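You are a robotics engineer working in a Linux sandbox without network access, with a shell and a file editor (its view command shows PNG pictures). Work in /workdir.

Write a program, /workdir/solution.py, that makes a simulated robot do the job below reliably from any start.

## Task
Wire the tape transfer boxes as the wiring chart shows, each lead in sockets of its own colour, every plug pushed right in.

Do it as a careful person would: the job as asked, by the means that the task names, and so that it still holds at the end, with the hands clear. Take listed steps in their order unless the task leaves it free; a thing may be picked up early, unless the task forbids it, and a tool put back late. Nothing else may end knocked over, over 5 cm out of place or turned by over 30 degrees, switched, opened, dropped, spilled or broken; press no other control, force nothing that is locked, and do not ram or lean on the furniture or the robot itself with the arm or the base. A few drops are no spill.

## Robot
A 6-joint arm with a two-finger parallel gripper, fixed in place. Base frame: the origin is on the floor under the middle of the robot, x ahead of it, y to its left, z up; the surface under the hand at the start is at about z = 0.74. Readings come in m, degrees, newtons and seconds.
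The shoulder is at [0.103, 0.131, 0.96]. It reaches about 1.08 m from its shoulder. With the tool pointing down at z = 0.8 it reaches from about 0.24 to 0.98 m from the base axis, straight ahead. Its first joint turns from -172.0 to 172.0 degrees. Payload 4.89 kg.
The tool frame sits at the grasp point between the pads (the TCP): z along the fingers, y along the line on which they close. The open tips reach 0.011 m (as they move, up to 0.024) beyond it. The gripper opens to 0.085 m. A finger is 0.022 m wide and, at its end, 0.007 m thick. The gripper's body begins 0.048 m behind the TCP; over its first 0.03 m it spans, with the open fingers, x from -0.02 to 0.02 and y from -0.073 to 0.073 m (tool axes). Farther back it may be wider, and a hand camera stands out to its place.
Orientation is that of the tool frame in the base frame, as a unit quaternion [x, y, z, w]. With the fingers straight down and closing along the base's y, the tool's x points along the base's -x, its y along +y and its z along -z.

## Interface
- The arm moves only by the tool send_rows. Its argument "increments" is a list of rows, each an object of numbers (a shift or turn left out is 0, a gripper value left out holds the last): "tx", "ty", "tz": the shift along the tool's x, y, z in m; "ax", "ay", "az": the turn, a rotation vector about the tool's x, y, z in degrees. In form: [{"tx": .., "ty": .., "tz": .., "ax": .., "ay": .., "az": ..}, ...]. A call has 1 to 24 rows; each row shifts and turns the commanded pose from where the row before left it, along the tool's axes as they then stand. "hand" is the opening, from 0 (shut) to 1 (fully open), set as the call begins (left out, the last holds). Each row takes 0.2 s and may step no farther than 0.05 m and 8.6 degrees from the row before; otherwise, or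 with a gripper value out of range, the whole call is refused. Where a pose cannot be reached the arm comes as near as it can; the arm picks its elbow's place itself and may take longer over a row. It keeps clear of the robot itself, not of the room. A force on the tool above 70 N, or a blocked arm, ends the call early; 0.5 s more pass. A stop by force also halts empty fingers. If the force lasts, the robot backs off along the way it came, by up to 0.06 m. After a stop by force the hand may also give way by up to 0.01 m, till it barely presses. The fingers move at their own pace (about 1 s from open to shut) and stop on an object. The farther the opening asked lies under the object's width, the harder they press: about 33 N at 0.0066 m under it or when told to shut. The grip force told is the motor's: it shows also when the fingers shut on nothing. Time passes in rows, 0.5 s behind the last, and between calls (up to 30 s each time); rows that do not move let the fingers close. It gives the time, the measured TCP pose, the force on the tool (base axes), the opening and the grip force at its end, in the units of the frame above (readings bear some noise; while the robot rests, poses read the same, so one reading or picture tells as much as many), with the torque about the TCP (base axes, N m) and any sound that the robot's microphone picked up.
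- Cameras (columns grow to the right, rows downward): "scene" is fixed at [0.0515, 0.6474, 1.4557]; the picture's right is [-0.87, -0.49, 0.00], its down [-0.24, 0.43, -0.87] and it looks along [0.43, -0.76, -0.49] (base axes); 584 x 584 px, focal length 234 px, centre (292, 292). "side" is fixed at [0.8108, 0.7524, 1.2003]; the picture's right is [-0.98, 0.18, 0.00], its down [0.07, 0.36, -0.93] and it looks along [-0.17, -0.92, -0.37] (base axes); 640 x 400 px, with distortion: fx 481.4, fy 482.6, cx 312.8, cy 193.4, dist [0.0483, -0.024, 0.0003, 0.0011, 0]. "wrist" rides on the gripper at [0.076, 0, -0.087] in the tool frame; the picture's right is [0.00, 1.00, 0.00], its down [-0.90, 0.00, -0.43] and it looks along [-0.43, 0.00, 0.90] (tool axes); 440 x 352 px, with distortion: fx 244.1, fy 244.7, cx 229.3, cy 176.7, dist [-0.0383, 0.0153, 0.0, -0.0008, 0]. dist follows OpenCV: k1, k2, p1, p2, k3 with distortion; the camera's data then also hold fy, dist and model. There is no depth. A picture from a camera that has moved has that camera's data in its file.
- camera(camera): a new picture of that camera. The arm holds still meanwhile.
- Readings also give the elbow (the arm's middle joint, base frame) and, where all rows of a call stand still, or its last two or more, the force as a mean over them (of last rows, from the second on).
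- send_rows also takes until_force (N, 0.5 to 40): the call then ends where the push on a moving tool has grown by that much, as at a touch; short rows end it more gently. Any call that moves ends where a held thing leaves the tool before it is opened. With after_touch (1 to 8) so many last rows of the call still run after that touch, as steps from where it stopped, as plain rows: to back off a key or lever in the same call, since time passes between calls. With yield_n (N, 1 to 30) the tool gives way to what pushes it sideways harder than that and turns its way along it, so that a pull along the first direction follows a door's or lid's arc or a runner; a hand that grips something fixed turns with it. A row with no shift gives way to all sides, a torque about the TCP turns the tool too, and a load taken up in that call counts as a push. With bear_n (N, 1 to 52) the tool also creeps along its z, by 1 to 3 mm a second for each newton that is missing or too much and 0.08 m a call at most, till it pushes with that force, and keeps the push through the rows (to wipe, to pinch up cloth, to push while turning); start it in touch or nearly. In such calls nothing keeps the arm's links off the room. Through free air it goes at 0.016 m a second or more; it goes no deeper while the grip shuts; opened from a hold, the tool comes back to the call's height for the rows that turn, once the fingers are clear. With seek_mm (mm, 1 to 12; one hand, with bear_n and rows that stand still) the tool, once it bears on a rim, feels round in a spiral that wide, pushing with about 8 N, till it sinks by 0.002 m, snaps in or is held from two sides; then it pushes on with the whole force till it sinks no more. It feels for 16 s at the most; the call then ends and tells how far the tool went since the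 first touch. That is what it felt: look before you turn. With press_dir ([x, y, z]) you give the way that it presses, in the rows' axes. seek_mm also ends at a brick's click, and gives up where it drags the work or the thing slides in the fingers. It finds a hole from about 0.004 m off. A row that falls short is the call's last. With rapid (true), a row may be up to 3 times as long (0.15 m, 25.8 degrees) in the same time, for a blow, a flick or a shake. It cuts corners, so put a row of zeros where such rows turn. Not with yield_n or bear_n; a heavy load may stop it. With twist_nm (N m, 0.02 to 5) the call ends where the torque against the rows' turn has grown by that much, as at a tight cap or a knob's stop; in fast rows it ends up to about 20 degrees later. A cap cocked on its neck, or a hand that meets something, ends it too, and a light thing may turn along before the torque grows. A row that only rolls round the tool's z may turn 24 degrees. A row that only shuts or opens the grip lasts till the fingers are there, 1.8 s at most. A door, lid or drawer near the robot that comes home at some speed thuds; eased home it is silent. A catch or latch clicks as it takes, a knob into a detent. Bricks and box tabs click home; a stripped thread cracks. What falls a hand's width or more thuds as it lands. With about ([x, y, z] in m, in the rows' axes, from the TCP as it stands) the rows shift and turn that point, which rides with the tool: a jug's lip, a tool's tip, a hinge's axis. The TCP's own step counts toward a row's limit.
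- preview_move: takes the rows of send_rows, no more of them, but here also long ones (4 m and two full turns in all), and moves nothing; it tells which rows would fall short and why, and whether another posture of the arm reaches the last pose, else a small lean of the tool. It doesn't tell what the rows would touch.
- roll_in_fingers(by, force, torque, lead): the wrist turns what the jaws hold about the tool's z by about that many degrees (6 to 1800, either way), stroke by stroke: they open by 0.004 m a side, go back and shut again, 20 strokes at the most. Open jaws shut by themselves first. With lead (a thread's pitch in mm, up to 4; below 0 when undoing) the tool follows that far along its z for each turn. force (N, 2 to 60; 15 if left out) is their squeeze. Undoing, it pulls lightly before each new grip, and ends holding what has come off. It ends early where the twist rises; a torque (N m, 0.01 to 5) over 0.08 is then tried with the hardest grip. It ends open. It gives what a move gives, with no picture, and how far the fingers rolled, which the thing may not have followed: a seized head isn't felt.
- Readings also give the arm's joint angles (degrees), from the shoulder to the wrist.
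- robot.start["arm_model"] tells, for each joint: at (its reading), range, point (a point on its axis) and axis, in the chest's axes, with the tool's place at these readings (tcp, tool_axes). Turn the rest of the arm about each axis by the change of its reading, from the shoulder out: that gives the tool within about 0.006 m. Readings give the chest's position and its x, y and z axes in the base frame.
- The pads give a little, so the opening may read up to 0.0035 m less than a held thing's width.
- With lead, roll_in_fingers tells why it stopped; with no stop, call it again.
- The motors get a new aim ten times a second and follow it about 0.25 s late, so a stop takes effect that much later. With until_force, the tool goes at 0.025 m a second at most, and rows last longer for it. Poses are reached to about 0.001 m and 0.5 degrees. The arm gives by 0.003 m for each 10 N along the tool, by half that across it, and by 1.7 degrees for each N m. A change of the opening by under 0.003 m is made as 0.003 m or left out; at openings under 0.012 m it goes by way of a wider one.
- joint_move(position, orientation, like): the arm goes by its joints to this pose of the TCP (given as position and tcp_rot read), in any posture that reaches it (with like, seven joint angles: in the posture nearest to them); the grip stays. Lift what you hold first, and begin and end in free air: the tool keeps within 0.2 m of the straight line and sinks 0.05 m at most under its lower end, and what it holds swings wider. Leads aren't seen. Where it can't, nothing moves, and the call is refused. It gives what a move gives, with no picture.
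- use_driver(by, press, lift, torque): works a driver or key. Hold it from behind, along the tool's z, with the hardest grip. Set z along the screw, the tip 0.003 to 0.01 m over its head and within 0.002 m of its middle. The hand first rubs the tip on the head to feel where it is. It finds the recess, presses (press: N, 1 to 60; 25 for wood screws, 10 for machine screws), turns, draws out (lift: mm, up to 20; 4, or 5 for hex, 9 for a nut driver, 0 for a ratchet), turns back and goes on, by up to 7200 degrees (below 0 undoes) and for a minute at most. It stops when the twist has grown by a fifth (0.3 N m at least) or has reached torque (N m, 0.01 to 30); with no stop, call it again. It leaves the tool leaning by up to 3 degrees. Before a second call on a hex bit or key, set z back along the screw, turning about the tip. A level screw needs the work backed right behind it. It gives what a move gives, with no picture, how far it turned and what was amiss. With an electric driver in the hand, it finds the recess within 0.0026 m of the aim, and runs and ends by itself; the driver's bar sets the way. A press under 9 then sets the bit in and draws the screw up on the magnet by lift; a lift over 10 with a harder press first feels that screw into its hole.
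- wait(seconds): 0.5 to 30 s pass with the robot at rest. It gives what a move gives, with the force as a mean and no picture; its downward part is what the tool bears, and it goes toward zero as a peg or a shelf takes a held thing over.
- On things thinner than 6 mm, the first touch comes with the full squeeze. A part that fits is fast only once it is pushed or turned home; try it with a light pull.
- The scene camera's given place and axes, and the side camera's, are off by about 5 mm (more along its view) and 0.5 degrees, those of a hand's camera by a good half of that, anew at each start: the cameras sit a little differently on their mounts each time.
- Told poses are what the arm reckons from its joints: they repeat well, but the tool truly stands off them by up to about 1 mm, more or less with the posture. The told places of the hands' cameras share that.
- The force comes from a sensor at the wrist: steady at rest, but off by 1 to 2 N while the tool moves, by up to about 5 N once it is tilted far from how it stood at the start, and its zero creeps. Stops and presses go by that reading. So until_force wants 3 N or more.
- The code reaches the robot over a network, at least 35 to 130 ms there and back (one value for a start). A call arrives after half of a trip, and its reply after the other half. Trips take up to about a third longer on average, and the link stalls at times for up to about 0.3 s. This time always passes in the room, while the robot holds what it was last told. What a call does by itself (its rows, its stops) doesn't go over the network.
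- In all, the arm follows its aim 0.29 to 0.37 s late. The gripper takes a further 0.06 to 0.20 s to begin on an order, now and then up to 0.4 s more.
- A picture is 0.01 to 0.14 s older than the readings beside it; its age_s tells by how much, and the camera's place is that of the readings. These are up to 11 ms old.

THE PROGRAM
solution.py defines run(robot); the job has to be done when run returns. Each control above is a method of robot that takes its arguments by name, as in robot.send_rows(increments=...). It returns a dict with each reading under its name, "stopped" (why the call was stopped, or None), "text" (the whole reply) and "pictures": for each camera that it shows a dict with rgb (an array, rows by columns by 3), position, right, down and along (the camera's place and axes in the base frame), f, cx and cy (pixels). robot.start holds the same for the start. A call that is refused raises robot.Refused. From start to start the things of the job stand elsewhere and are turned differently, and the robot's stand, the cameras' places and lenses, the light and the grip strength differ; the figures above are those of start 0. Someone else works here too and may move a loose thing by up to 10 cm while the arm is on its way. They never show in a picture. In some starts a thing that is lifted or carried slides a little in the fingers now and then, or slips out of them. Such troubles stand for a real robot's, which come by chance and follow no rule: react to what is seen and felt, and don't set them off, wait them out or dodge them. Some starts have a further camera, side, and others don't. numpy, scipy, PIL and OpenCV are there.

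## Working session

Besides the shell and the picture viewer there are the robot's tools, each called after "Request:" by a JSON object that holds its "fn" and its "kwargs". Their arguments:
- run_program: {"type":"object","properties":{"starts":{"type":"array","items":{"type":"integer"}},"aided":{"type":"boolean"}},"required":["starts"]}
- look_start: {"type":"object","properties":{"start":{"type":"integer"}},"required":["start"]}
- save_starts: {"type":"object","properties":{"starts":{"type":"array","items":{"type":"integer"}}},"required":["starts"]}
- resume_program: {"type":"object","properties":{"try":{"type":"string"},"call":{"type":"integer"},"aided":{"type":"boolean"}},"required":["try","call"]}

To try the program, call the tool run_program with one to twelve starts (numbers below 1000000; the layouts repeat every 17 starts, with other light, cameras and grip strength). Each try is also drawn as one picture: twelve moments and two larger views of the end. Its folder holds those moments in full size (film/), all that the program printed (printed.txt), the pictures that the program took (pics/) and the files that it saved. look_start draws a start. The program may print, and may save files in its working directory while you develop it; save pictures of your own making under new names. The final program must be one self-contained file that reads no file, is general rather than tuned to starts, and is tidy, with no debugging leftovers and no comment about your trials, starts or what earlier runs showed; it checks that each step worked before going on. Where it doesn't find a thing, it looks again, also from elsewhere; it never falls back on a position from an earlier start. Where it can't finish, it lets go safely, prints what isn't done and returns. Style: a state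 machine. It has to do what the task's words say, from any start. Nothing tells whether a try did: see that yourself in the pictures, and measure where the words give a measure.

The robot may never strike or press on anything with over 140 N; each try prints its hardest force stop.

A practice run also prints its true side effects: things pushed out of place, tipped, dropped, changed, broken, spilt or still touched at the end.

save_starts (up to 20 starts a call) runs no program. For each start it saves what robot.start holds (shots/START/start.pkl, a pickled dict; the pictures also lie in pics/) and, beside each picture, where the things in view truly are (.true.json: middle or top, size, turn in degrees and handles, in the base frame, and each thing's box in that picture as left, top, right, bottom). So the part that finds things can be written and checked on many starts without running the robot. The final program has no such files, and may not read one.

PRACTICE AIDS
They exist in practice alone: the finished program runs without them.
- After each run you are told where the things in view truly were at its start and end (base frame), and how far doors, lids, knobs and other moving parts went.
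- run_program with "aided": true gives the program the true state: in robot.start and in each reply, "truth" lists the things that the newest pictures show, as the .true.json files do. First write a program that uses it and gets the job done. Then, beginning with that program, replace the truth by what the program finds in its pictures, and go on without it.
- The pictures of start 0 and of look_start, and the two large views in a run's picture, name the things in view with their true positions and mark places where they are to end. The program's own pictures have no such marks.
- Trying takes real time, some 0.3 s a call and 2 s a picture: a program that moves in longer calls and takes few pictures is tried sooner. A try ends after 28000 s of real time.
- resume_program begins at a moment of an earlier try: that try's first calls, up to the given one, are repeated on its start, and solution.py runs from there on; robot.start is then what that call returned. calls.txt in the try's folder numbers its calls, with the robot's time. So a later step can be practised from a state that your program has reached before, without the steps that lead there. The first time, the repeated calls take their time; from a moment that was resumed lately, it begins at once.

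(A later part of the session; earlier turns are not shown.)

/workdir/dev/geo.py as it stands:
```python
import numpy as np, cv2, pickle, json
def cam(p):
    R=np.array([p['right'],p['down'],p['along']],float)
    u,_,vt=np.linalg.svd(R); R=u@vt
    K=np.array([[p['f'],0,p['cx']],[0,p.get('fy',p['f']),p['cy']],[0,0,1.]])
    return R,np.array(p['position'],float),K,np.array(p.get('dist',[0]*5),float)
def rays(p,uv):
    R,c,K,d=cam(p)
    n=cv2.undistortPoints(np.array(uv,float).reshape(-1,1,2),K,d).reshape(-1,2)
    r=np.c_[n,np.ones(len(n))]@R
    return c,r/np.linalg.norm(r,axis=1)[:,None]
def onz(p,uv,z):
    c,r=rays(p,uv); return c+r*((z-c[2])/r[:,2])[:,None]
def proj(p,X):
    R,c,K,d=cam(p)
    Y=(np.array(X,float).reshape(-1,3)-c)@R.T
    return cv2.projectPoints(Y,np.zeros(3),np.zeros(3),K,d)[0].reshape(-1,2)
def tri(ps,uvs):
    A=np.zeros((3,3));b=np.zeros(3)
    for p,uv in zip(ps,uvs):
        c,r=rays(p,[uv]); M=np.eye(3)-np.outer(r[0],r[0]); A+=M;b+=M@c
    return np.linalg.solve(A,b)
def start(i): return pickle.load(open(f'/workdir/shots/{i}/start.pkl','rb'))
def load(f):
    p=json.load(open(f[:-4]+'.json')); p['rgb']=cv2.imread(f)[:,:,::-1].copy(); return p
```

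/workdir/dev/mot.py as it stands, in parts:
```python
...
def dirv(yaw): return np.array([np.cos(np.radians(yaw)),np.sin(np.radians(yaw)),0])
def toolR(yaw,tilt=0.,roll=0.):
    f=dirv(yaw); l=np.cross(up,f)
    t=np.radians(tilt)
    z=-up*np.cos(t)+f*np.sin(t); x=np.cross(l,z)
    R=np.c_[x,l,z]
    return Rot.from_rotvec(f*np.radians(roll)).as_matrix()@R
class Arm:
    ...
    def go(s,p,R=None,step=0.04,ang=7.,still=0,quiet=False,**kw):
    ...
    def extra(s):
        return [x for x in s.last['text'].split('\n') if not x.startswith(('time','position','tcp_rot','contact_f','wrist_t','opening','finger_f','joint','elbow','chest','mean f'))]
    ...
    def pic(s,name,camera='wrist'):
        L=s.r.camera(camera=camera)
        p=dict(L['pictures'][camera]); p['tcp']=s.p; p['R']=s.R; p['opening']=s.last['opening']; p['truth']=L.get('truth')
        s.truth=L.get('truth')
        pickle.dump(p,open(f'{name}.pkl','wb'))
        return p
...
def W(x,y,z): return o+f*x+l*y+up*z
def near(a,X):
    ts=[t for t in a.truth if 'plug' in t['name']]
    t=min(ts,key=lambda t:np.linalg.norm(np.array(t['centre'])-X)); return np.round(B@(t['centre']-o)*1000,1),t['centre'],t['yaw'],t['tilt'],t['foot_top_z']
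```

```bash
cd /workdir/dev; cat > kin.py <<'EOF'
from geo import *
from mot import toolR,dirv,up
from scipy.spatial.transform import Rotation as Rot
class Kin:
    def __init__(s,st):
        m=st['arm_model']; s.at=np.radians(m['at']); s.rng=np.radians(m['range'])
        C=np.array(st['chest axes']).T; c=np.array(st['chest position'])
        s.pt=np.array(m['point'])@C.T+c; s.ax=np.array(m['axis'])@C.T
        s.tcp=C@m['tcp']+c; s.R0=C@np.array(m['tool_axes']).T
    def fk(s,q):
        R=np.eye(3);t=np.zeros(3);A=[];P=[]
        for a,p,d in zip(s.ax,s.pt,q-s.at):
            A.append(R@a);P.append(R@p+t)
            Q=cv2.Rodrigues(a*d)[0]; t=t+R@(p-Q@p); R=R@Q
        return R@s.tcp+t,R@s.R0,np.array(A),np.array(P)
    def ik(s,p,R,q=None):
        q=s.at.copy() if q is None else q.copy()
        for it in range(60):
            t,Q,A,P=s.fk(q)
            e=np.r_[p-t,0.3*cv2.Rodrigues(R@Q.T)[0].ravel()]
            if np.linalg.norm(e)<1e-4: break
            J=np.r_[np.cross(A,t-P).T,0.3*A.T]
            dq=J.T@np.linalg.solve(J@J.T+1e-4*np.eye(6),e)
            q=np.clip(q+dq*min(1,0.3/np.abs(dq).max()),s.rng[:,0],s.rng[:,1])
        return q,np.linalg.norm(e)
if __name__=='__main__':
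    poses=pickle.load(open('poses0.pkl','rb'))
    for i in range(17):
        st=start(i);K=Kin(st);o,yaw=poses[i]; yaw=round(yaw/45)*45; f=dirv(yaw);l=np.cross(up,f)
        out=[]
        for T,ro in [(15,0),(20,0),(25,0),(15,10),(20,10),(20,20)]:
            R=toolR(yaw,T,ro); g=np.r_[o,0.78]+l*0.47-f*0.012
            q,e=K.ik(g-R[:,2]*0.021,R); out.append('%4.0f/%3.0f'%(e*1000,np.degrees(q[3])))
        print(i,'sock0',out,np.round(np.degrees(q)))
        T={}
        import glob
        for fn in glob.glob(f'../shots/{i}/pics/*.true.json'):
            for t in json.load(open(fn))['things']: T[tuple(t['centre'])]=t
        for t in sorted([t for t in T.values() if 'plug' in t['name']],key=lambda t:-(np.array(t['centre'])@l))[:2]:
            out=[]
            for Tt in (10,15,20,25):
                R=toolR(t['yaw']+90,Tt); q,e=K.ik(np.array(t['centre'])-R[:,2]*0.021,R); out.append('%4.0f/%3.0f'%(e*1000,np.degrees(q[3])))
            c=np.array(t['centre'])-np.r_[o,0.74]
            print('     ',t['name'],np.round([c@f,c@l],3),t['yaw']+90-yaw,out)
EOF
python3 kin.py
```

```text
0 sock0 ['   0/ 36', '   0/ 42', '   0/ 46', '   0/ 49', '   0/ 53', '   0/ 61'] [ -4.  60.   0.  61. 150.  89.  44.]
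      yellow plug [-0.14   0.473] 33.0 ['   0/ 62', '   0/ 67', '   0/ 72', '   0/ 76']
      yellow plug [-0.114  0.433] 33.0 ['   0/ 67', '   0/ 72', '   0/ 76', '   0/ 80']
1 sock0 [' 271/  2', '  74/  2', '  86/  2', '   0/  6', '   0/ 20', '   0/ 36'] [ -5.  72.   0.  36. 136.  89.  44.]
      yellow plug [-0.093  0.495] -25.0 [' 196/  2', ' 258/  2', ' 245/  2', ' 234/  2']
      yellow plug [-0.113  0.451] -25.0 ['   0/ 22', '   0/ 25', '   0/ 27', '   0/ 28']
2 sock0 ['   0/ 50', '   0/ 55', '   0/ 59', '   0/ 59', '   0/ 63', '   0/ 69'] [-13.  56.   0.  69. 153.  85.  37.]
      yellow plug [-0.151  0.475] -26.0 ['   0/ 67', '   0/ 68', '   0/ 69', '   0/ 70']
      yellow plug [-0.172  0.431] -26.0 ['   0/ 78', '   0/ 79', '   0/ 80', '   0/ 81']
3 sock0 ['   0/  5', '   0/ 21', '   0/ 28', '   0/ 33', '   0/ 38', '   0/ 49'] [ -2.  66.   0.  49. 143.  90.  46.]
      yellow plug [-0.166  0.472] 22.0 ['   0/ 53', '   0/ 58', '   0/ 62', '   0/ 66']
      yellow plug [-0.152  0.442] 33.0 ['   0/ 60', '   0/ 65', '   0/ 70', '   0/ 73']
4 sock0 ['   0/ 61', '   0/ 65', '   0/ 68', '   0/ 69', '   0/ 72', '   0/ 79'] [-11.  52.   0.  79. 158.  86.  38.]
      yellow plug [-0.14   0.478] 8.0 ['   0/ 78', '   0/ 82', '   0/ 84', '   0/ 87']
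      yellow plug [-0.133  0.43 ] 8.0 ['   0/ 86', '   0/ 89', '   0/ 92', '   0/ 94']
5 sock0 [' 399/  2', ' 264/  2', ' 227/  2', ' 175/  2', '  83/  2', '   0/ 13'] [ -6.  83.   0.  13. 124.  88.  43.]
      yellow plug [-0.078  0.463] 50.0 [' 196/  2', '   0/ 16', '   0/ 30', '   0/ 39']
      yellow plug [-0.049  0.426] 42.0 ['  81/  2', '   0/ 22', '   0/ 33', '   0/ 41']
6 sock0 ['  44/  2', '   0/ 18', '   0/ 26', '   0/ 32', '   0/ 37', '   0/ 48'] [ -2.  67.   0.  48. 143.  90.  46.]
      yellow plug [-0.06   0.471] 4.0 ['   0/ 23', '   0/ 31', '   0/ 37', '   0/ 41']
      yellow plug [-0.057  0.424] 4.0 ['   0/ 42', '   0/ 47', '   0/ 51', '   0/ 55']
7 sock0 ['  53/  2', '  48/  2', '   0/ 15', '   0/ 26', '   0/ 32', '   0/ 45'] [  3.  68.   0.  45. 141.  92.  51.]
      yellow plug [-0.137  0.462] 21.0 ['   0/ 44', '   0/ 49', '   0/ 54', '   0/ 58']
      yellow plug [-0.119  0.418] 21.0 ['   0/ 54', '   0/ 59', '   0/ 63', '   0/ 67']
8 sock0 [' 292/  2', ' 237/  2', ' 196/  2', '  59/  2', '   0/ 16', '   0/ 34'] [ -4.  73.   0.  34. 135.  89.  44.]
      yellow plug [-0.062  0.471] 20.0 ['  92/  2', '   0/ 18', '   0/ 30', '   0/ 37']
      yellow plug [-0.046  0.426] 20.0 ['   0/ 24', '   0/ 34', '   0/ 42', '   0/ 47']
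9 sock0 [' 325/  2', ' 159/  2', '  89/  2', '  30/  2', '   0/  5', '   0/ 32'] [  0.  75.   0.  32. 134.  91.  49.]
      yellow plug [-0.136  0.494] 6.0 ['  75/  2', '   0/ 15', '   0/ 24', '   0/ 30']
      yellow plug [-0.131  0.447] 6.0 ['   0/ 33', '   0/ 39', '   0/ 43', '   0/ 47']
10 sock0 ['   0/ 52', '   0/ 56', '   0/ 60', '   0/ 61', '   0/ 64', '   0/ 71'] [-13.  56.   0.  71. 154.  85.  37.]
      yellow plug [-0.149  0.482] 15.0 ['   0/ 73', '   0/ 77', '   0/ 81', '   0/ 84']
      yellow plug [-0.134  0.433] 16.0 ['   0/ 80', '   0/ 84', '   0/ 87', '   0/ 90']
11 sock0 [' 318/  2', ' 323/  2', ' 255/  2', ' 259/  2', ' 206/  2', '   0/ 19'] [-11.  81.   0.  19. 127.  86.  39.]
      yellow plug [-0.205  0.47 ] 26.0 ['   0/ 48', '   0/ 54', '   0/ 59', '   0/ 64']
      yellow plug [-0.185  0.427] 26.0 ['   0/ 55', '   0/ 60', '   0/ 65', '   0/ 69']
12 sock0 ['   0/ 62', '   0/ 66', '   0/ 70', '   0/ 68', '   0/ 72', '   0/ 76'] [ 18.  53.   0.  76. 155.  78.  24.]
      yellow plug [-0.058  0.497] -7.0 ['   0/ 63', '   0/ 67', '   0/ 71', '   0/ 74']
      yellow plug [-0.064  0.449] -7.0 ['   0/ 71', '   0/ 75', '   0/ 78', '   0/ 81']
13 sock0 ['   0/ 13', '   0/ 26', '   0/ 34', '   0/ 32', '   0/ 39', '   0/ 48'] [-17.  67.   0.  48. 142.  83.  33.]
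      yellow plug [-0.201  0.475] -4.0 ['   0/ 63', '   0/ 67', '   0/ 70', '   0/ 72']
      yellow plug [-0.204  0.427] -4.0 ['   0/ 73', '   0/ 76', '   0/ 79', '   0/ 81']
14 sock0 ['   0/ 18', '   0/ 28', '   0/ 36', '   0/ 34', '   0/ 41', '   0/ 49'] [-16.  66.   0.  49. 142.  83.  34.]
      yellow plug [-0.132  0.472] 7.0 ['   0/ 53', '   0/ 58', '   0/ 62', '   0/ 66']
      yellow plug [-0.129  0.425] -3.0 ['   0/ 61', '   0/ 65', '   0/ 68', '   0/ 71']
15 sock0 ['   0/ 38', '   0/ 44', '   0/ 49', '   0/ 50', '   0/ 54', '   0/ 62'] [-10.  60.   0.  62. 149.  86.  40.]
      yellow plug [-0.122  0.457] -7.0 ['   0/ 60', '   0/ 64', '   0/ 66', '   0/ 68']
      yellow plug [-0.127  0.408] -7.0 ['   0/ 71', '   0/ 74', '   0/ 76', '   0/ 78']
16 sock0 ['   0/ 39', '   0/ 44', '   0/ 49', '   0/ 50', '   0/ 54', '   0/ 62'] [-10.  60.   0.  62. 150.  86.  40.]
      yellow plug [-0.172  0.451] -26.0 ['   0/ 66', '   0/ 67', '   0/ 68', '   0/ 68']
      red plug [-0.028  0.421] 7.0 ['   0/ 52', '   0/ 57', '   0/ 62', '   0/ 65']
```

```bash
cd /workdir; cat dev/mot.py > solution.py; cat >> solution.py <<'EOF'
def run(robot):
    a=Arm(robot)
    s=W(0.0108,0.383,0.040); yaw=-45.0; n=dirv(yaw)
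    R=toolR(yaw,15)
    a.pic('a0'); t=near(a,s); off=a.R.T@(t[1]-a.p); off[1]=0
    for dy,dz,dyaw,dp in [(0,0,0,0),(1,0,0,0),(-1.5,0,0,0),(2.2,0,0,0),(0,0,3,0),(0,0,0,3),(0,0,0,-3),(0,1,0,0),(0,-1,0,0),(0,1.8,0,0),(0,-1.8,0,0)]:
        R=toolR(yaw+dyaw,15+dp); tip=off+toolR(yaw,15).T@n*0.025
        q=s+l*dy/1000+up*dz/1000
        a.go(q-n*0.004-R@tip,R,quiet=True); a.pic('x'); print('TRIAL',dy,dz,dyaw,dp,near(a,s))
        print('   pre',np.round(1000*B@(a.p+a.R@tip-s),1))
        a.go(q+n*0.024-R@tip,R,step=0.002,until_force=26,quiet=True); print('   at',np.round(1000*B@(a.p+a.R@tip-s),1),'F',np.round(B@a.F,1),a.extra(),a.last['time'])
        a.pic('x'); print('   ',near(a,s))
        a.go(q-n*0.012-R@tip,R,step=0.003,quiet=True); a.pic('x'); t=near(a,s); print('   out',np.round(B@a.F,1),a.extra(),t,np.round(1000*a.R.T@(t[1]-a.p),1))
        o2=a.R.T@(t[1]-a.p); o2[1]=0
        if np.linalg.norm(o2-off)>0.0015: off=o2; print('   slid')
EOF
```

```text
(no output)
```

Request:
{"fn": "resume_program", "kwargs": {"try": "003_start0", "call": 14, "aided": true}}

```text
start 0: the program ran to its end; ended at 82 s after 67 calls; force stops 0; side effects: rig red lead2 a is still touched; picture: runs/006_start0/film.png
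truly, at the start (base frame, m): yellow lead middle [0.767, 0.162, 0.742]; yellow plug middle [0.895, 0.16, 0.746], turned -102.0 degrees; yellow plug middle [0.885, 0.113, 0.746], turned -102.0 degrees; white lead middle [0.597, 0.066, 0.743]; white plug middle [0.692, -0.023, 0.746], turned -141.0 degrees; white plug middle [0.641, -0.053, 0.746], turned -150.0 degrees; red lead middle [0.72, 0.042, 0.742]; red plug middle [0.833, -0.017, 0.746], turned -128.0 degrees; red plug middle [0.804, -0.054, 0.746], turned -128.0 degrees; yellow lead middle [0.645, -0.03, 0.742]; yellow plug middle [0.739, -0.117, 0.746], turned -142.0 degrees; yellow plug middle [0.701, -0.145, 0.746], turned -143.0 degrees; white lead middle [0.494, -0.166, 0.742]; white plug middle [0.589, -0.252, 0.746], turned -143.0 degrees; white plug middle [0.55, -0.281, 0.746], turned -143.0 degrees; red lead middle [0.588, -0.086, 0.742]
truly, at the end (base frame, m): yellow lead middle [0.767, 0.162, 0.742]; yellow plug middle [0.895, 0.16, 0.746], turned -102.0 degrees; yellow plug middle [0.885, 0.113, 0.746], turned -102.0 degrees; white lead middle [0.597, 0.066, 0.743]; white plug middle [0.692, -0.023, 0.746], turned -141.0 degrees; white plug middle [0.641, -0.053, 0.746], turned -150.0 degrees; red lead middle [0.797, 0.089, 0.749]; red plug middle [0.908, 0.02, 0.777], turned -134.0 degrees; red plug middle [0.808, -0.053, 0.746], turned -167.0 degrees; yellow lead middle [0.645, -0.03, 0.742]; yellow plug middle [0.739, -0.117, 0.746], turned -142.0 degrees; yellow plug middle [0.701, -0.145, 0.746], turned -143.0 degrees; white lead middle [0.494, -0.166, 0.742]; white plug middle [0.589, -0.252, 0.746], turned -143.0 degrees; white plug middle [0.55, -0.281, 0.746], turned -143.0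 degrees; red lead middle [0.588, -0.086, 0.742]
 changed by as much as was asked; the commanded pose now lies on the row's line, as far along as the tool got"] 54.0
    (array([ -2.2, 383.3,  40. ]), [0.926, 0.002, 0.78], -135.0, 91, [0.772, 0.787])
   out [ 0.2 -0.4  0. ] ['heard: pop'] (array([-24.9, 383.4,  40. ]), [0.91, 0.018, 0.78], -135.0, 89, [0.772, 0.787]) [-0.6  0.6 22. ]
TRIAL 0 1 0 0 (array([-17.8, 383.4,  40. ]), [0.915, 0.013, 0.78], -135.0, 92, [0.772, 0.788])
   pre [-4.1 -0.2 -0.2]
   at [ 8.6 -0.5 -1.6] F [-2.3 -0.6  0.4] ["stopped in row 13: the force on the tool changed by as much as was asked; the commanded pose now lies on the row's line, as far along as the tool got"] 60.8
    (array([ -5.1, 383.3,  39. ]), [0.924, 0.004, 0.779], -135.0, 92, [0.771, 0.787])
   out [ 0.4 -0.6 -0.5] [] (array([-24.9, 383.4,  40. ]), [0.91, 0.018, 0.78], -135.0, 91, [0.772, 0.788]) [-0.3  0.3 22.2]
TRIAL 0 -1 0 0 (array([-17.8, 383.4,  38. ]), [0.915, 0.013, 0.778], -135.0, 91, [0.77, 0.786])
   pre [-3.1 -0.5 -2.3]
   at [ 8.4 -0.4 -2.3] F [-1.1 -0.3  1.9] ["stopped in row 13: the force on the tool changed by as much as was asked; the commanded pose now lies on the row's line, as far along as the tool got"] 67.3
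    (array([ -6.5, 383.3,  39. ]), [0.923, 0.005, 0.779], -135.0, 94, [0.77, 0.787])
   out [ 0.2 -0.5 -0.2] [] (array([-27.7, 383.4,  38. ]), [0.908, 0.02, 0.778], -135.0, 92, [0.77, 0.786]) [ 0.7  0.  22. ]
TRIAL 0 1.8 0 0 (array([-20.6, 383.4,  40. ]), [0.913, 0.015, 0.78], -135.0, 92, [0.772, 0.789])
   pre [-4.8 -0.2 -0.1]
   at [13.1 -0.5 -1.3] F [-2.1 -0.1 -0.9] ['heard: snap', "stopped in row 15: the force on the tool changed by as much as was asked; the commanded pose now lies on the row's line, as far along as the tool got"] 74.2
    (array([ -2.2, 383.3,  40. ]), [0.926, 0.002, 0.78], -135.0, 91, [0.772, 0.787])
   out [ 0.4 -0.9 -0.7] ['heard: pop'] (array([-26.3, 383.4,  40. ]), [0.909, 0.019, 0.78], -135.0, 89, [0.773, 0.788]) [ 1.   0.2 22.4]
TRIAL 0 -1.8 0 0 (array([-18.5, 384.1,  37. ]), [0.915, 0.014, 0.777], -135.0, 89, [0.769, 0.784])
   pre [-3.4  0.1 -3. ]
   at [ 1.  -0.  -5.2] F [-0.8 -1.1 -0.7] ["stopped in row 10: the force on the tool changed by as much as was asked; the commanded pose now lies on the row's line, as far along as the tool got"] 80.3
    (array([-15.7, 384. ,  36. ]), [0.917, 0.012, 0.776], -135.0, 93, [0.767, 0.784])
   out [ 0.4 -0.9 -0.4] [] (array([-27.7, 383.4,  37. ]), [0.908, 0.02, 0.777], -134.0, 94, [0.768, 0.786]) [ 2.   0.3 21.4]
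   slid
```

```bash
cd /workdir; sed -e 's/stopped in row/row/; s/: the force on the tool changed by as much as was asked; the commanded pose now lies on the row.s line, as far along as the tool got//' runs/006*/printed.txt | cut -c1-200
```

```text
TRIAL 0 0 0 0 (array([-17.8, 383.4,  39. ]), [0.915, 0.013, 0.779], -135.0, 91, [0.773, 0.786])
   pre [-3.7 -0.  -0.3]
   at [13.5 -0.5 -0.2] F [-1.4 -0.8  1.2] ['heard: snap', "row 15"] 16.5
    (array([ -2.2, 383.3,  40. ]), [0.926, 0.002, 0.78], -135.0, 91, [0.773, 0.786])
   out [ 0.7 -0.7 -0.7] ['heard: pop'] (array([-27. , 384.1,  39. ]), [0.909, 0.02, 0.779], -135.0, 91, [0.773, 0.786]) [-3.   0.6 22.7]
TRIAL 1 0 0 0 (array([-19.9, 384.1,  38. ]), [0.914, 0.015, 0.778], -135.0, 91, [0.772, 0.785])
   pre [-4.7  0.7 -1.5]
   at [ 9.3 -0.4 -1. ] F [-1.8 -2.9  2.1] ["row 14"] 23.4
    (array([ -6.5, 383.3,  39. ]), [0.923, 0.005, 0.779], -136.0, 92, [0.772, 0.787])
   out [ 0.5 -0.1 -0.1] [] (array([-27.7, 384.8,  39. ]), [0.909, 0.021, 0.779], -135.0, 92, [0.771, 0.786]) [-1.5  0.5 21.4]
   slid
TRIAL -1.5 0 0 0 (array([-17.8, 381.9,  39. ]), [0.914, 0.012, 0.779], -135.0, 92, [0.771, 0.786])
   pre [-4.4 -1.7 -1.2]
   at [ 8.5 -0.2 -0.6] F [-0.7  0.3  2.1] ["row 14"] 30.0
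    (array([ -5.1, 383.3,  39. ]), [0.924, 0.004, 0.779], -135.0, 92, [0.772, 0.787])
   out [ 0.4 -0.7 -0.5] [] (array([-25.6, 382.7,  39. ]), [0.909, 0.018, 0.779], -135.0, 92, [0.772, 0.786]) [-2.1  0.7 22.2]
TRIAL 2.2 0 0 0 (array([-18.5, 385.5,  39. ]), [0.916, 0.015, 0.779], -135.0, 92, [0.772, 0.786])
   pre [-4.7  2.1 -0.4]
   at [-0.9  2.5 -2.3] F [-1.1 -0.8 -1.1] ["row 9"] 35.5
    (array([-14.9, 386.2,  38. ]), [0.919, 0.013, 0.778], -135.0, 95, [0.769, 0.786])
   out [ 0.7 -0.7 -0.1] [] (array([-26.3, 386.2,  38. ]), [0.911, 0.021, 0.778], -135.0, 95, [0.769, 0.787]) [-1.1  0.6 21.6]
TRIAL 0 0 3 0 (array([-17.1, 382.6,  39. ]), [0.915, 0.012, 0.779], -132.0, 95, [0.77, 0.788])
   pre [-3.1 -0.  -0.9]
   at [ 7.4 -0.1 -1.2] F [-1.1 -0.8 -0.6] ["row 13"] 41.2
    (array([ -7.9, 381.9,  39. ]), [0.921, 0.005, 0.779], -132.0, 94, [0.77, 0.787])
   out [ 0.2 -0.8 -0.2] [] (array([-26.3, 382. ,  38. ]), [0.908, 0.018, 0.778], -132.0, 93, [0.77, 0.785]) [-0.8  0.3 21.6]
TRIAL 0 0 0 3 (array([-17.8, 383.4,  36. ]), [0.915, 0.013, 0.776], -135.0, 96, [0.767, 0.785])
   pre [-3.7 -0.3 -1.5]
   at [ 5.4 -0.4 -0.8] F [-2.6 -1.1  1.7] ["row 12"] 47.3
    (array([ -9.3, 383.3,  38. ]), [0.921, 0.007, 0.778], -135.0, 97, [0.768, 0.787])
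   out [ 0.5 -0.8 -0.3] [] (array([-26.3, 383.4,  36. ]), [0.909, 0.019, 0.776], -134.0, 96, [0.767, 0.786]) [-0.1  0.2 22.5]
   slid
TRIAL 0 0 0 -3 (array([-16.4, 383.3,  40. ]), [0.916, 0.012, 0.78], -135.0, 90, [0.773, 0.787])
   pre [-3.2 -0.9 -1.2]
   at [12.5 -0.5 -2.5] F [-1.1 -0.8 -0.2] ['heard: snap', "row 15"] 54.0
    (array([ -2.2, 383.3,  40. ]), [0.926, 0.002, 0.78], -135.0, 91, [0.772, 0.787])
   out [ 0.2 -0.4  0. ] ['heard: pop'] (array([-24.9, 383.4,  40. ]), [0.91, 0.018, 0.78], -135.0, 89, [0.772, 0.787]) [-0.6  0.6 22. ]
TRIAL 0 1 0 0 (array([-17.8, 383.4,  40. ]), [0.915, 0.013, 0.78], -135.0, 92, [0.772, 0.788])
   pre [-4.1 -0.2 -0.2]
   at [ 8.6 -0.5 -1.6] F [-2.3 -0.6  0.4] ["row 13"] 60.8
    (array([ -5.1, 383.3,  39. ]), [0.924, 0.004, 0.779], -135.0, 92, [0.771, 0.787])
   out [ 0.4 -0.6 -0.5] [] (array([-24.9, 383.4,  40. ]), [0.91, 0.018, 0.78], -135.0, 91, [0.772, 0.788]) [-0.3  0.3 22.2]
TRIAL 0 -1 0 0 (array([-17.8, 383.4,  38. ]), [0.915, 0.013, 0.778], -135.0, 91, [0.77, 0.786])
   pre [-3.1 -0.5 -2.3]
   at [ 8.4 -0.4 -2.3] F [-1.1 -0.3  1.9] ["row 13"] 67.3
    (array([ -6.5, 383.3,  39. ]), [0.923, 0.005, 0.779], -135.0, 94, [0.77, 0.787])
   out [ 0.2 -0.5 -0.2] [] (array([-27.7, 383.4,  38. ]), [0.908, 0.02, 0.778], -135.0, 92, [0.77, 0.786]) [ 0.7  0.  22. ]
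TRIAL 0 1.8 0 0 (array([-20.6, 383.4,  40. ]), [0.913, 0.015, 0.78], -135.0, 92, [0.772, 0.789])
   pre [-4.8 -0.2 -0.1]
   at [13.1 -0.5 -1.3] F [-2.1 -0.1 -0.9] ['heard: snap', "row 15"] 74.2
    (array([ -2.2, 383.3,  40. ]), [0.926, 0.002, 0.78], -135.0, 91, [0.772, 0.787])
   out [ 0.4 -0.9 -0.7] ['heard: pop'] (array([-26.3, 383.4,  40. ]), [0.909, 0.019, 0.78], -135.0, 89, [0.773, 0.788]) [ 1.   0.2 22.4]
TRIAL 0 -1.8 0 0 (array([-18.5, 384.1,  37. ]), [0.915, 0.014, 0.777], -135.0, 89, [0.769, 0.784])
   pre [-3.4  0.1 -3. ]
   at [ 1.  -0.  -5.2] F [-0.8 -1.1 -0.7] ["row 10"] 80.3
    (array([-15.7, 384. ,  36. ]), [0.917, 0.012, 0.776], -135.0, 93, [0.767, 0.784])
   out [ 0.4 -0.9 -0.4] [] (array([-27.7, 383.4,  37. ]), [0.908, 0.02, 0.777], -134.0, 94, [0.768, 0.786]) [ 2.   0.3 21.4]
   slid
```

```bash
cd /workdir; cat >> dev/mot.py <<'EOF'
def short(a): return [x[:14] if x.startswith('stopped in row') and 'as much as' in x else x for x in a.extra()]
EOF
cat dev/mot.py > solution.py; cat >> solution.py <<'EOF'
def run(robot):
    a=Arm(robot)
    s=W(0.0108,0.383,0.040); yaw=-45.0; n=dirv(yaw)
    R=toolR(yaw,15)
    a.pic('a0'); t=near(a,s); off=a.R.T@(t[1]-a.p); off[1]=0
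    def rep(tag):
        a.pic('x'); print('  ',tag,np.round(1000*B@(a.p+a.R@tip-s),1),'F',np.round(B@a.F,1),'T',np.round(B@a.last['wrist_torque'],2),short(a),a.last['time'],near(a,s)[0],near(a,s)[2:4])
    for mode,dy,dz,dyaw,dp in [('yield',1,0,0,0),('yield',0,-1,0,0),('yield',0,0,0,3),('wig',1,-0.5,0,0),('wig',0,0,0,3),('seek',3,0,0,0),('seek',0,-3,0,0)]:
        R=toolR(yaw+dyaw,15+dp); tip=off+toolR(yaw,15).T@n*0.025
        q=s+l*dy/1000+up*dz/1000
        a.go(q-n*0.004-R@tip,R,quiet=True); print('TRIAL',mode,dy,dz,dyaw,dp); rep('pre')
        try:
          if mode=='yield':
            a.go(q+n*0.024-R@tip,R,step=0.002,until_force=26,yield_n=1.5,quiet=True); rep('at'); a.cp=a.p; a.cR=a.R
          elif mode=='wig':
            a.go(q+n*0.024-R@tip,R,step=0.002,until_force=12,quiet=True); rep('at')
            rows=[]; prev=np.zeros(3)
            for k in range(1,25):
                r=0.0012*min(1,k/6,(24-k)/4); cur=r*(np.cos(k*np.pi/3)*l+np.sin(k*np.pi/3)*up); d=R.T@(cur-prev); prev=cur
                rows.append(dict(tx=float(d[0]),ty=float(d[1]),tz=float(d[2])))
            a.last=robot.send_rows(increments=rows,bear_n=23,press_dir=[float(x) for x in R.T@n]); rep('wig'); a.cp=a.p+n*0.003
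          else:
            a.go(q-n*0.001-R@tip,R,quiet=True)
            a.last=robot.send_rows(increments=[{}]*10,bear_n=23,seek_mm=4,press_dir=[float(x) for x in R.T@n]); rep('seek'); a.cp=a.p+n*0.003
        except robot.Refused as e: print('refused',e)
        a.go(a.cp-n*0.028,step=0.003,quiet=True); rep('out'); t=near(a,s); print('      ',np.round(1000*a.R.T@(t[1]-a.p),1), np.round(1000*B@(a.p-a.cp),1)); a.cp=a.p; a.cR=a.R
        o2=a.R.T@(t[1]-a.p); o2[1]=0
        if np.linalg.norm(o2-off)>0.0015: off=o2; print('   slid')
EOF
```

```text
(no output)
```

Request:
{"fn": "resume_program", "kwargs": {"try": "003_start0", "call": 14, "aided": true}}

```text
start 0: the program ran to its end; ended at 83 s after 49 calls; force stops 0; side effects: rig red lead2 a is still touched; picture: runs/007_start0/film.png
truly, at the start (base frame, m): yellow lead middle [0.767, 0.162, 0.742]; yellow plug middle [0.895, 0.16, 0.746], turned -102.0 degrees; yellow plug middle [0.885, 0.113, 0.746], turned -102.0 degrees; white lead middle [0.597, 0.066, 0.743]; white plug middle [0.692, -0.023, 0.746], turned -141.0 degrees; white plug middle [0.641, -0.053, 0.746], turned -150.0 degrees; red lead middle [0.72, 0.042, 0.742]; red plug middle [0.833, -0.017, 0.746], turned -128.0 degrees; red plug middle [0.804, -0.054, 0.746], turned -128.0 degrees; yellow lead middle [0.645, -0.03, 0.742]; yellow plug middle [0.739, -0.117, 0.746], turned -142.0 degrees; yellow plug middle [0.701, -0.145, 0.746], turned -143.0 degrees; white lead middle [0.494, -0.166, 0.742]; white plug middle [0.589, -0.252, 0.746], turned -143.0 degrees; white plug middle [0.55, -0.281, 0.746], turned -143.0 degrees; red lead middle [0.588, -0.086, 0.742]
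truly, at the end (base frame, m): yellow lead middle [0.767, 0.162, 0.742]; yellow plug middle [0.895, 0.16, 0.746], turned -102.0 degrees; yellow plug middle [0.885, 0.113, 0.746], turned -102.0 degrees; white lead middle [0.597, 0.066, 0.743]; white plug middle [0.692, -0.023, 0.746], turned -141.0 degrees; white plug middle [0.641, -0.053, 0.746], turned -150.0 degrees; red lead middle [0.795, 0.091, 0.752]; red plug middle [0.905, 0.023, 0.783], turned -136.0 degrees; red plug middle [0.808, -0.052, 0.746], turned -166.0 degrees; yellow lead middle [0.645, -0.03, 0.742]; yellow plug middle [0.739, -0.117, 0.746], turned -142.0 degrees; yellow plug middle [0.701, -0.145, 0.746], turned -143.0 degrees; white lead middle [0.494, -0.166, 0.742]; white plug middle [0.589, -0.252, 0.746], turned -143.0 degrees; white plug middle [0.55, -0.281, 0.746], turned -143.0 degrees; red lead middle [0.588, -0.086, 0.742]
0 0 0 3
   pre [-3.6 -0.6  0.6] F [ 0.5 -1.1 -0.8] T [0.15 0.03 0.06] [] 27.9 [-19.2 383.4  38. ] (-134.0, 93)
   at [11.5 -0.4  0.2] F [ 0.5 -0.1  0.1] T [0.11 0.06 0.06] ['stopped in row'] 31.4 [ -5.1 383.3  39. ] (-136.0, 92)
   out [-16.9  -0.   -0.6] F [ 0.3 -1.1 -0.4] T [0.16 0.02 0.05] [] 34.2 [-33.3 383.4  38. ] (-136.0, 92)
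       [ 1.1  0.1 23. ] [-0.4  0.3 -0.9]
   slid
TRIAL wig 1 -0.5 0 0
   pre [-5.2  0.9 -1.2] F [-0.  -0.8 -0.4] T [ 0.08 -0.01  0.03] [] 35.1 [-19.2 384.8  39. ] (-135.0, 92)
   at [ 7.5 -0.  -1.3] F [-2.7 -2.5  0.1] T [-0.01  0.06  0.01] ['stopped in row'] 37.9 [ -7.2 384.   39. ] (-136.0, 92)
   wig [ 9.3 -0.  -1.6] F [-24.4  -7.1   1.8] T [-0.1   0.42 -0.13] [] 43.4 [ -5.1 383.3  39. ] (-135.0, 92)
   out [-10.1   1.5  -1.1] F [ 0.2 -0.4  0. ] T [0.05 0.04 0.03] [] 46.2 [-24.9 384.8  39. ] (-135.0, 91)
       [ 1.6  0.2 22.9] [ 5.   1.3 -0.1]
TRIAL wig 0 0 0 3
   pre [-4.2 -0.3  0.6] F [ 0.1 -0.5  0. ] T [0.05 0.04 0.03] [] 47.1 [-19.2 383.4  40. ] (-135.0, 94)
   at [ 7.1 -0.1 -0.1] F [ 0.1 -0.6 -1.2] T [0.08 0.05 0.03] ['stopped in row'] 49.8 [ -7.9 383.3  39. ] (-135.0, 93)
   wig [ 9.4 -0.3 -0.2] F [-22.2  -5.1   2.9] T [-0.05  0.49 -0.06] [] 55.4 [ -5.8 384.   39. ] (-135.0, 92)
   out [-9.9 -0.3  0.7] F [ 0.9 -0.8 -0.5] T [0.11 0.11 0.04] [] 58.1 [-24.9 383.4  39. ] (-135.0, 91)
       [ 2.   0.6 23. ] [ 5.2 -0.3  0.2]
TRIAL seek 3 0 0 0
   pre [-4.7  3.1 -0.4] F [-0.3 -0.8 -0.6] T [ 0.11 -0.06  0.02] [] 59.1 [-19.9 386.9  40. ] (-136.0, 88)
   seek [ 9.4 -0.5 -2.6] F [-8.9 -0.9  0.5] T [ 0.08 -0.    0.05] ['the tool went since the first touch: [0.0059, -0.011, 0.0006]', 'stopped in row 10: it sank and bears again, or is held from two sides; the commanded pose is now the measured one'] 67.5 [ -6.5 383.3  40. ] (-135.0, 89)
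   out [-18.3   0.1  -0.4] F [ 0.2  0.1 -0.4] T [ 0.01 -0.01  0.  ] [] 70.2 [-33.3 383.4  42. ] (-135.0, 89)
       [ 2.   0.2 22.8] [-2.8  0.5  2.1]
TRIAL seek 0 -3 0 0
   pre [-3.8  0.  -1.9] F [-0.1 -0.8 -0.1] T [ 0.09 -0.02  0.03] [] 71.3 [-19.2 383.4  38. ] (-135.0, 95)
   seek [10.5 -0.5 -2.1] F [-8.6 -1.7  0.6] T [0.08 0.01 0.04] ['the tool went since the first touch: [0.0056, -0.0062, 0.0024]', 'stopped in row 10: it sank and bears again, or is held from two sides; the commanded pose is now the measured one'] 80.0 [ -5.1 383.3  40. ] (-136.0, 89)
   out [-16.4  -0.6   0.6] F [ 0.5 -0.6 -0.3] T [0.11 0.04 0.02] [] 82.8 [-31.9 383.4  43. ] (-136.0, 89)
       [ 2.4  0.7 22.3] [-1.9 -0.2  2.6]
```

```bash
cd /workdir; cut -c1-330 runs/007*/printed.txt
```

```text
TRIAL yield 1 0 0 0
   pre [-3.4  1.3 -0.2] F [-0.  -0.8 -0.3] T [ 0.09 -0.01  0.03] [] 12.8 [-17.8 384.8  40. ] (-135.0, 91)
   at [14.5 -0.6 -0.3] F [-25.7  -2.1   2.1] T [0.07 0.46 0.03] ['heard: snap'] 16.6 [ -1.5 382.6  40. ] (-135.0, 90)
   out [-4.1 -2.2 -0.6] F [ 0.3 -1.1 -0.6] T [0.16 0.03 0.05] ['heard: pop'] 19.3 [-19.9 381.2  39. ] (-135.0, 89)
       [-1.4  0.  22.4] [ 8.9 -1.6 -1. ]
   slid
TRIAL yield 0 -1 0 0
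   pre [-3.6 -0.1 -1.1] F [-0.  -0.7 -0.7] T [ 0.08 -0.03  0.03] [] 20.3 [-17.8 383.4  39. ] (-134.0, 90)
   at [14.1 -0.5 -1. ] F [-25.5  -0.6   1.6] T [0.11 0.49 0.05] ['heard: snap'] 24.2 [ -1.5 382.6  40. ] (-135.0, 90)
   out [-4.2 -1.9 -0.5] F [ 0.6 -0.7 -0.5] T [0.11 0.06 0.04] ['heard: pop'] 26.9 [-19.2 381.9  39. ] (-134.0, 89)
       [-0.3  0.7 23.3] [ 9.  -1.5 -0.3]
TRIAL yield 0 0 0 3
   pre [-3.6 -0.6  0.6] F [ 0.5 -1.1 -0.8] T [0.15 0.03 0.06] [] 27.9 [-19.2 383.4  38. ] (-134.0, 93)
   at [11.5 -0.4  0.2] F [ 0.5 -0.1  0.1] T [0.11 0.06 0.06] ['stopped in row'] 31.4 [ -5.1 383.3  39. ] (-136.0, 92)
   out [-16.9  -0.   -0.6] F [ 0.3 -1.1 -0.4] T [0.16 0.02 0.05] [] 34.2 [-33.3 383.4  38. ] (-136.0, 92)
       [ 1.1  0.1 23. ] [-0.4  0.3 -0.9]
   slid
TRIAL wig 1 -0.5 0 0
   pre [-5.2  0.9 -1.2] F [-0.  -0.8 -0.4] T [ 0.08 -0.01  0.03] [] 35.1 [-19.2 384.8  39. ] (-135.0, 92)
   at [ 7.5 -0.  -1.3] F [-2.7 -2.5  0.1] T [-0.01  0.06  0.01] ['stopped in row'] 37.9 [ -7.2 384.   39. ] (-136.0, 92)
   wig [ 9.3 -0.  -1.6] F [-24.4  -7.1   1.8] T [-0.1   0.42 -0.13] [] 43.4 [ -5.1 383.3  39. ] (-135.0, 92)
   out [-10.1   1.5  -1.1] F [ 0.2 -0.4  0. ] T [0.05 0.04 0.03] [] 46.2 [-24.9 384.8  39. ] (-135.0, 91)
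       [ 1.6  0.2 22.9] [ 5.   1.3 -0.1]
TRIAL wig 0 0 0 3
   pre [-4.2 -0.3  0.6] F [ 0.1 -0.5  0. ] T [0.05 0.04 0.03] [] 47.1 [-19.2 383.4  40. ] (-135.0, 94)
   at [ 7.1 -0.1 -0.1] F [ 0.1 -0.6 -1.2] T [0.08 0.05 0.03] ['stopped in row'] 49.8 [ -7.9 383.3  39. ] (-135.0, 93)
   wig [ 9.4 -0.3 -0.2] F [-22.2  -5.1   2.9] T [-0.05  0.49 -0.06] [] 55.4 [ -5.8 384.   39. ] (-135.0, 92)
   out [-9.9 -0.3  0.7] F [ 0.9 -0.8 -0.5] T [0.11 0.11 0.04] [] 58.1 [-24.9 383.4  39. ] (-135.0, 91)
       [ 2.   0.6 23. ] [ 5.2 -0.3  0.2]
TRIAL seek 3 0 0 0
   pre [-4.7  3.1 -0.4] F [-0.3 -0.8 -0.6] T [ 0.11 -0.06  0.02] [] 59.1 [-19.9 386.9  40. ] (-136.0, 88)
   seek [ 9.4 -0.5 -2.6] F [-8.9 -0.9  0.5] T [ 0.08 -0.    0.05] ['the tool went since the first touch: [0.0059, -0.011, 0.0006]', 'stopped in row 10: it sank and bears again, or is held from two sides; the commanded pose is now the measured one'] 67.5 [ -6.5 383.3  40. ] (-135.0, 89)
   out [-18.3   0.1  -0.4] F [ 0.2  0.1 -0.4] T [ 0.01 -0.01  0.  ] [] 70.2 [-33.3 383.4  42. ] (-135.0, 89)
       [ 2.   0.2 22.8] [-2.8  0.5  2.1]
TRIAL seek 0 -3 0 0
   pre [-3.8  0.  -1.9] F [-0.1 -0.8 -0.1] T [ 0.09 -0.02  0.03] [] 71.3 [-19.2 383.4  38. ] (-135.0, 95)
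   seek [10.5 -0.5 -2.1] F [-8.6 -1.7  0.6] T [0.08 0.01 0.04] ['the tool went since the first touch: [0.0056, -0.0062, 0.0024]', 'stopped in row 10: it sank and bears again, or is held from two sides; the commanded pose is now the measured one'] 80.0 [ -5.1 383.3  40. ] (-136.0, 89)
   out [-16.4  -0.6   0.6] F [ 0.5 -0.6 -0.3] T [0.11 0.04 0.02] [] 82.8 [-31.9 383.4  43. ] (-136.0, 89)
       [ 2.4  0.7 22.3] [-1.9 -0.2  2.6]
```

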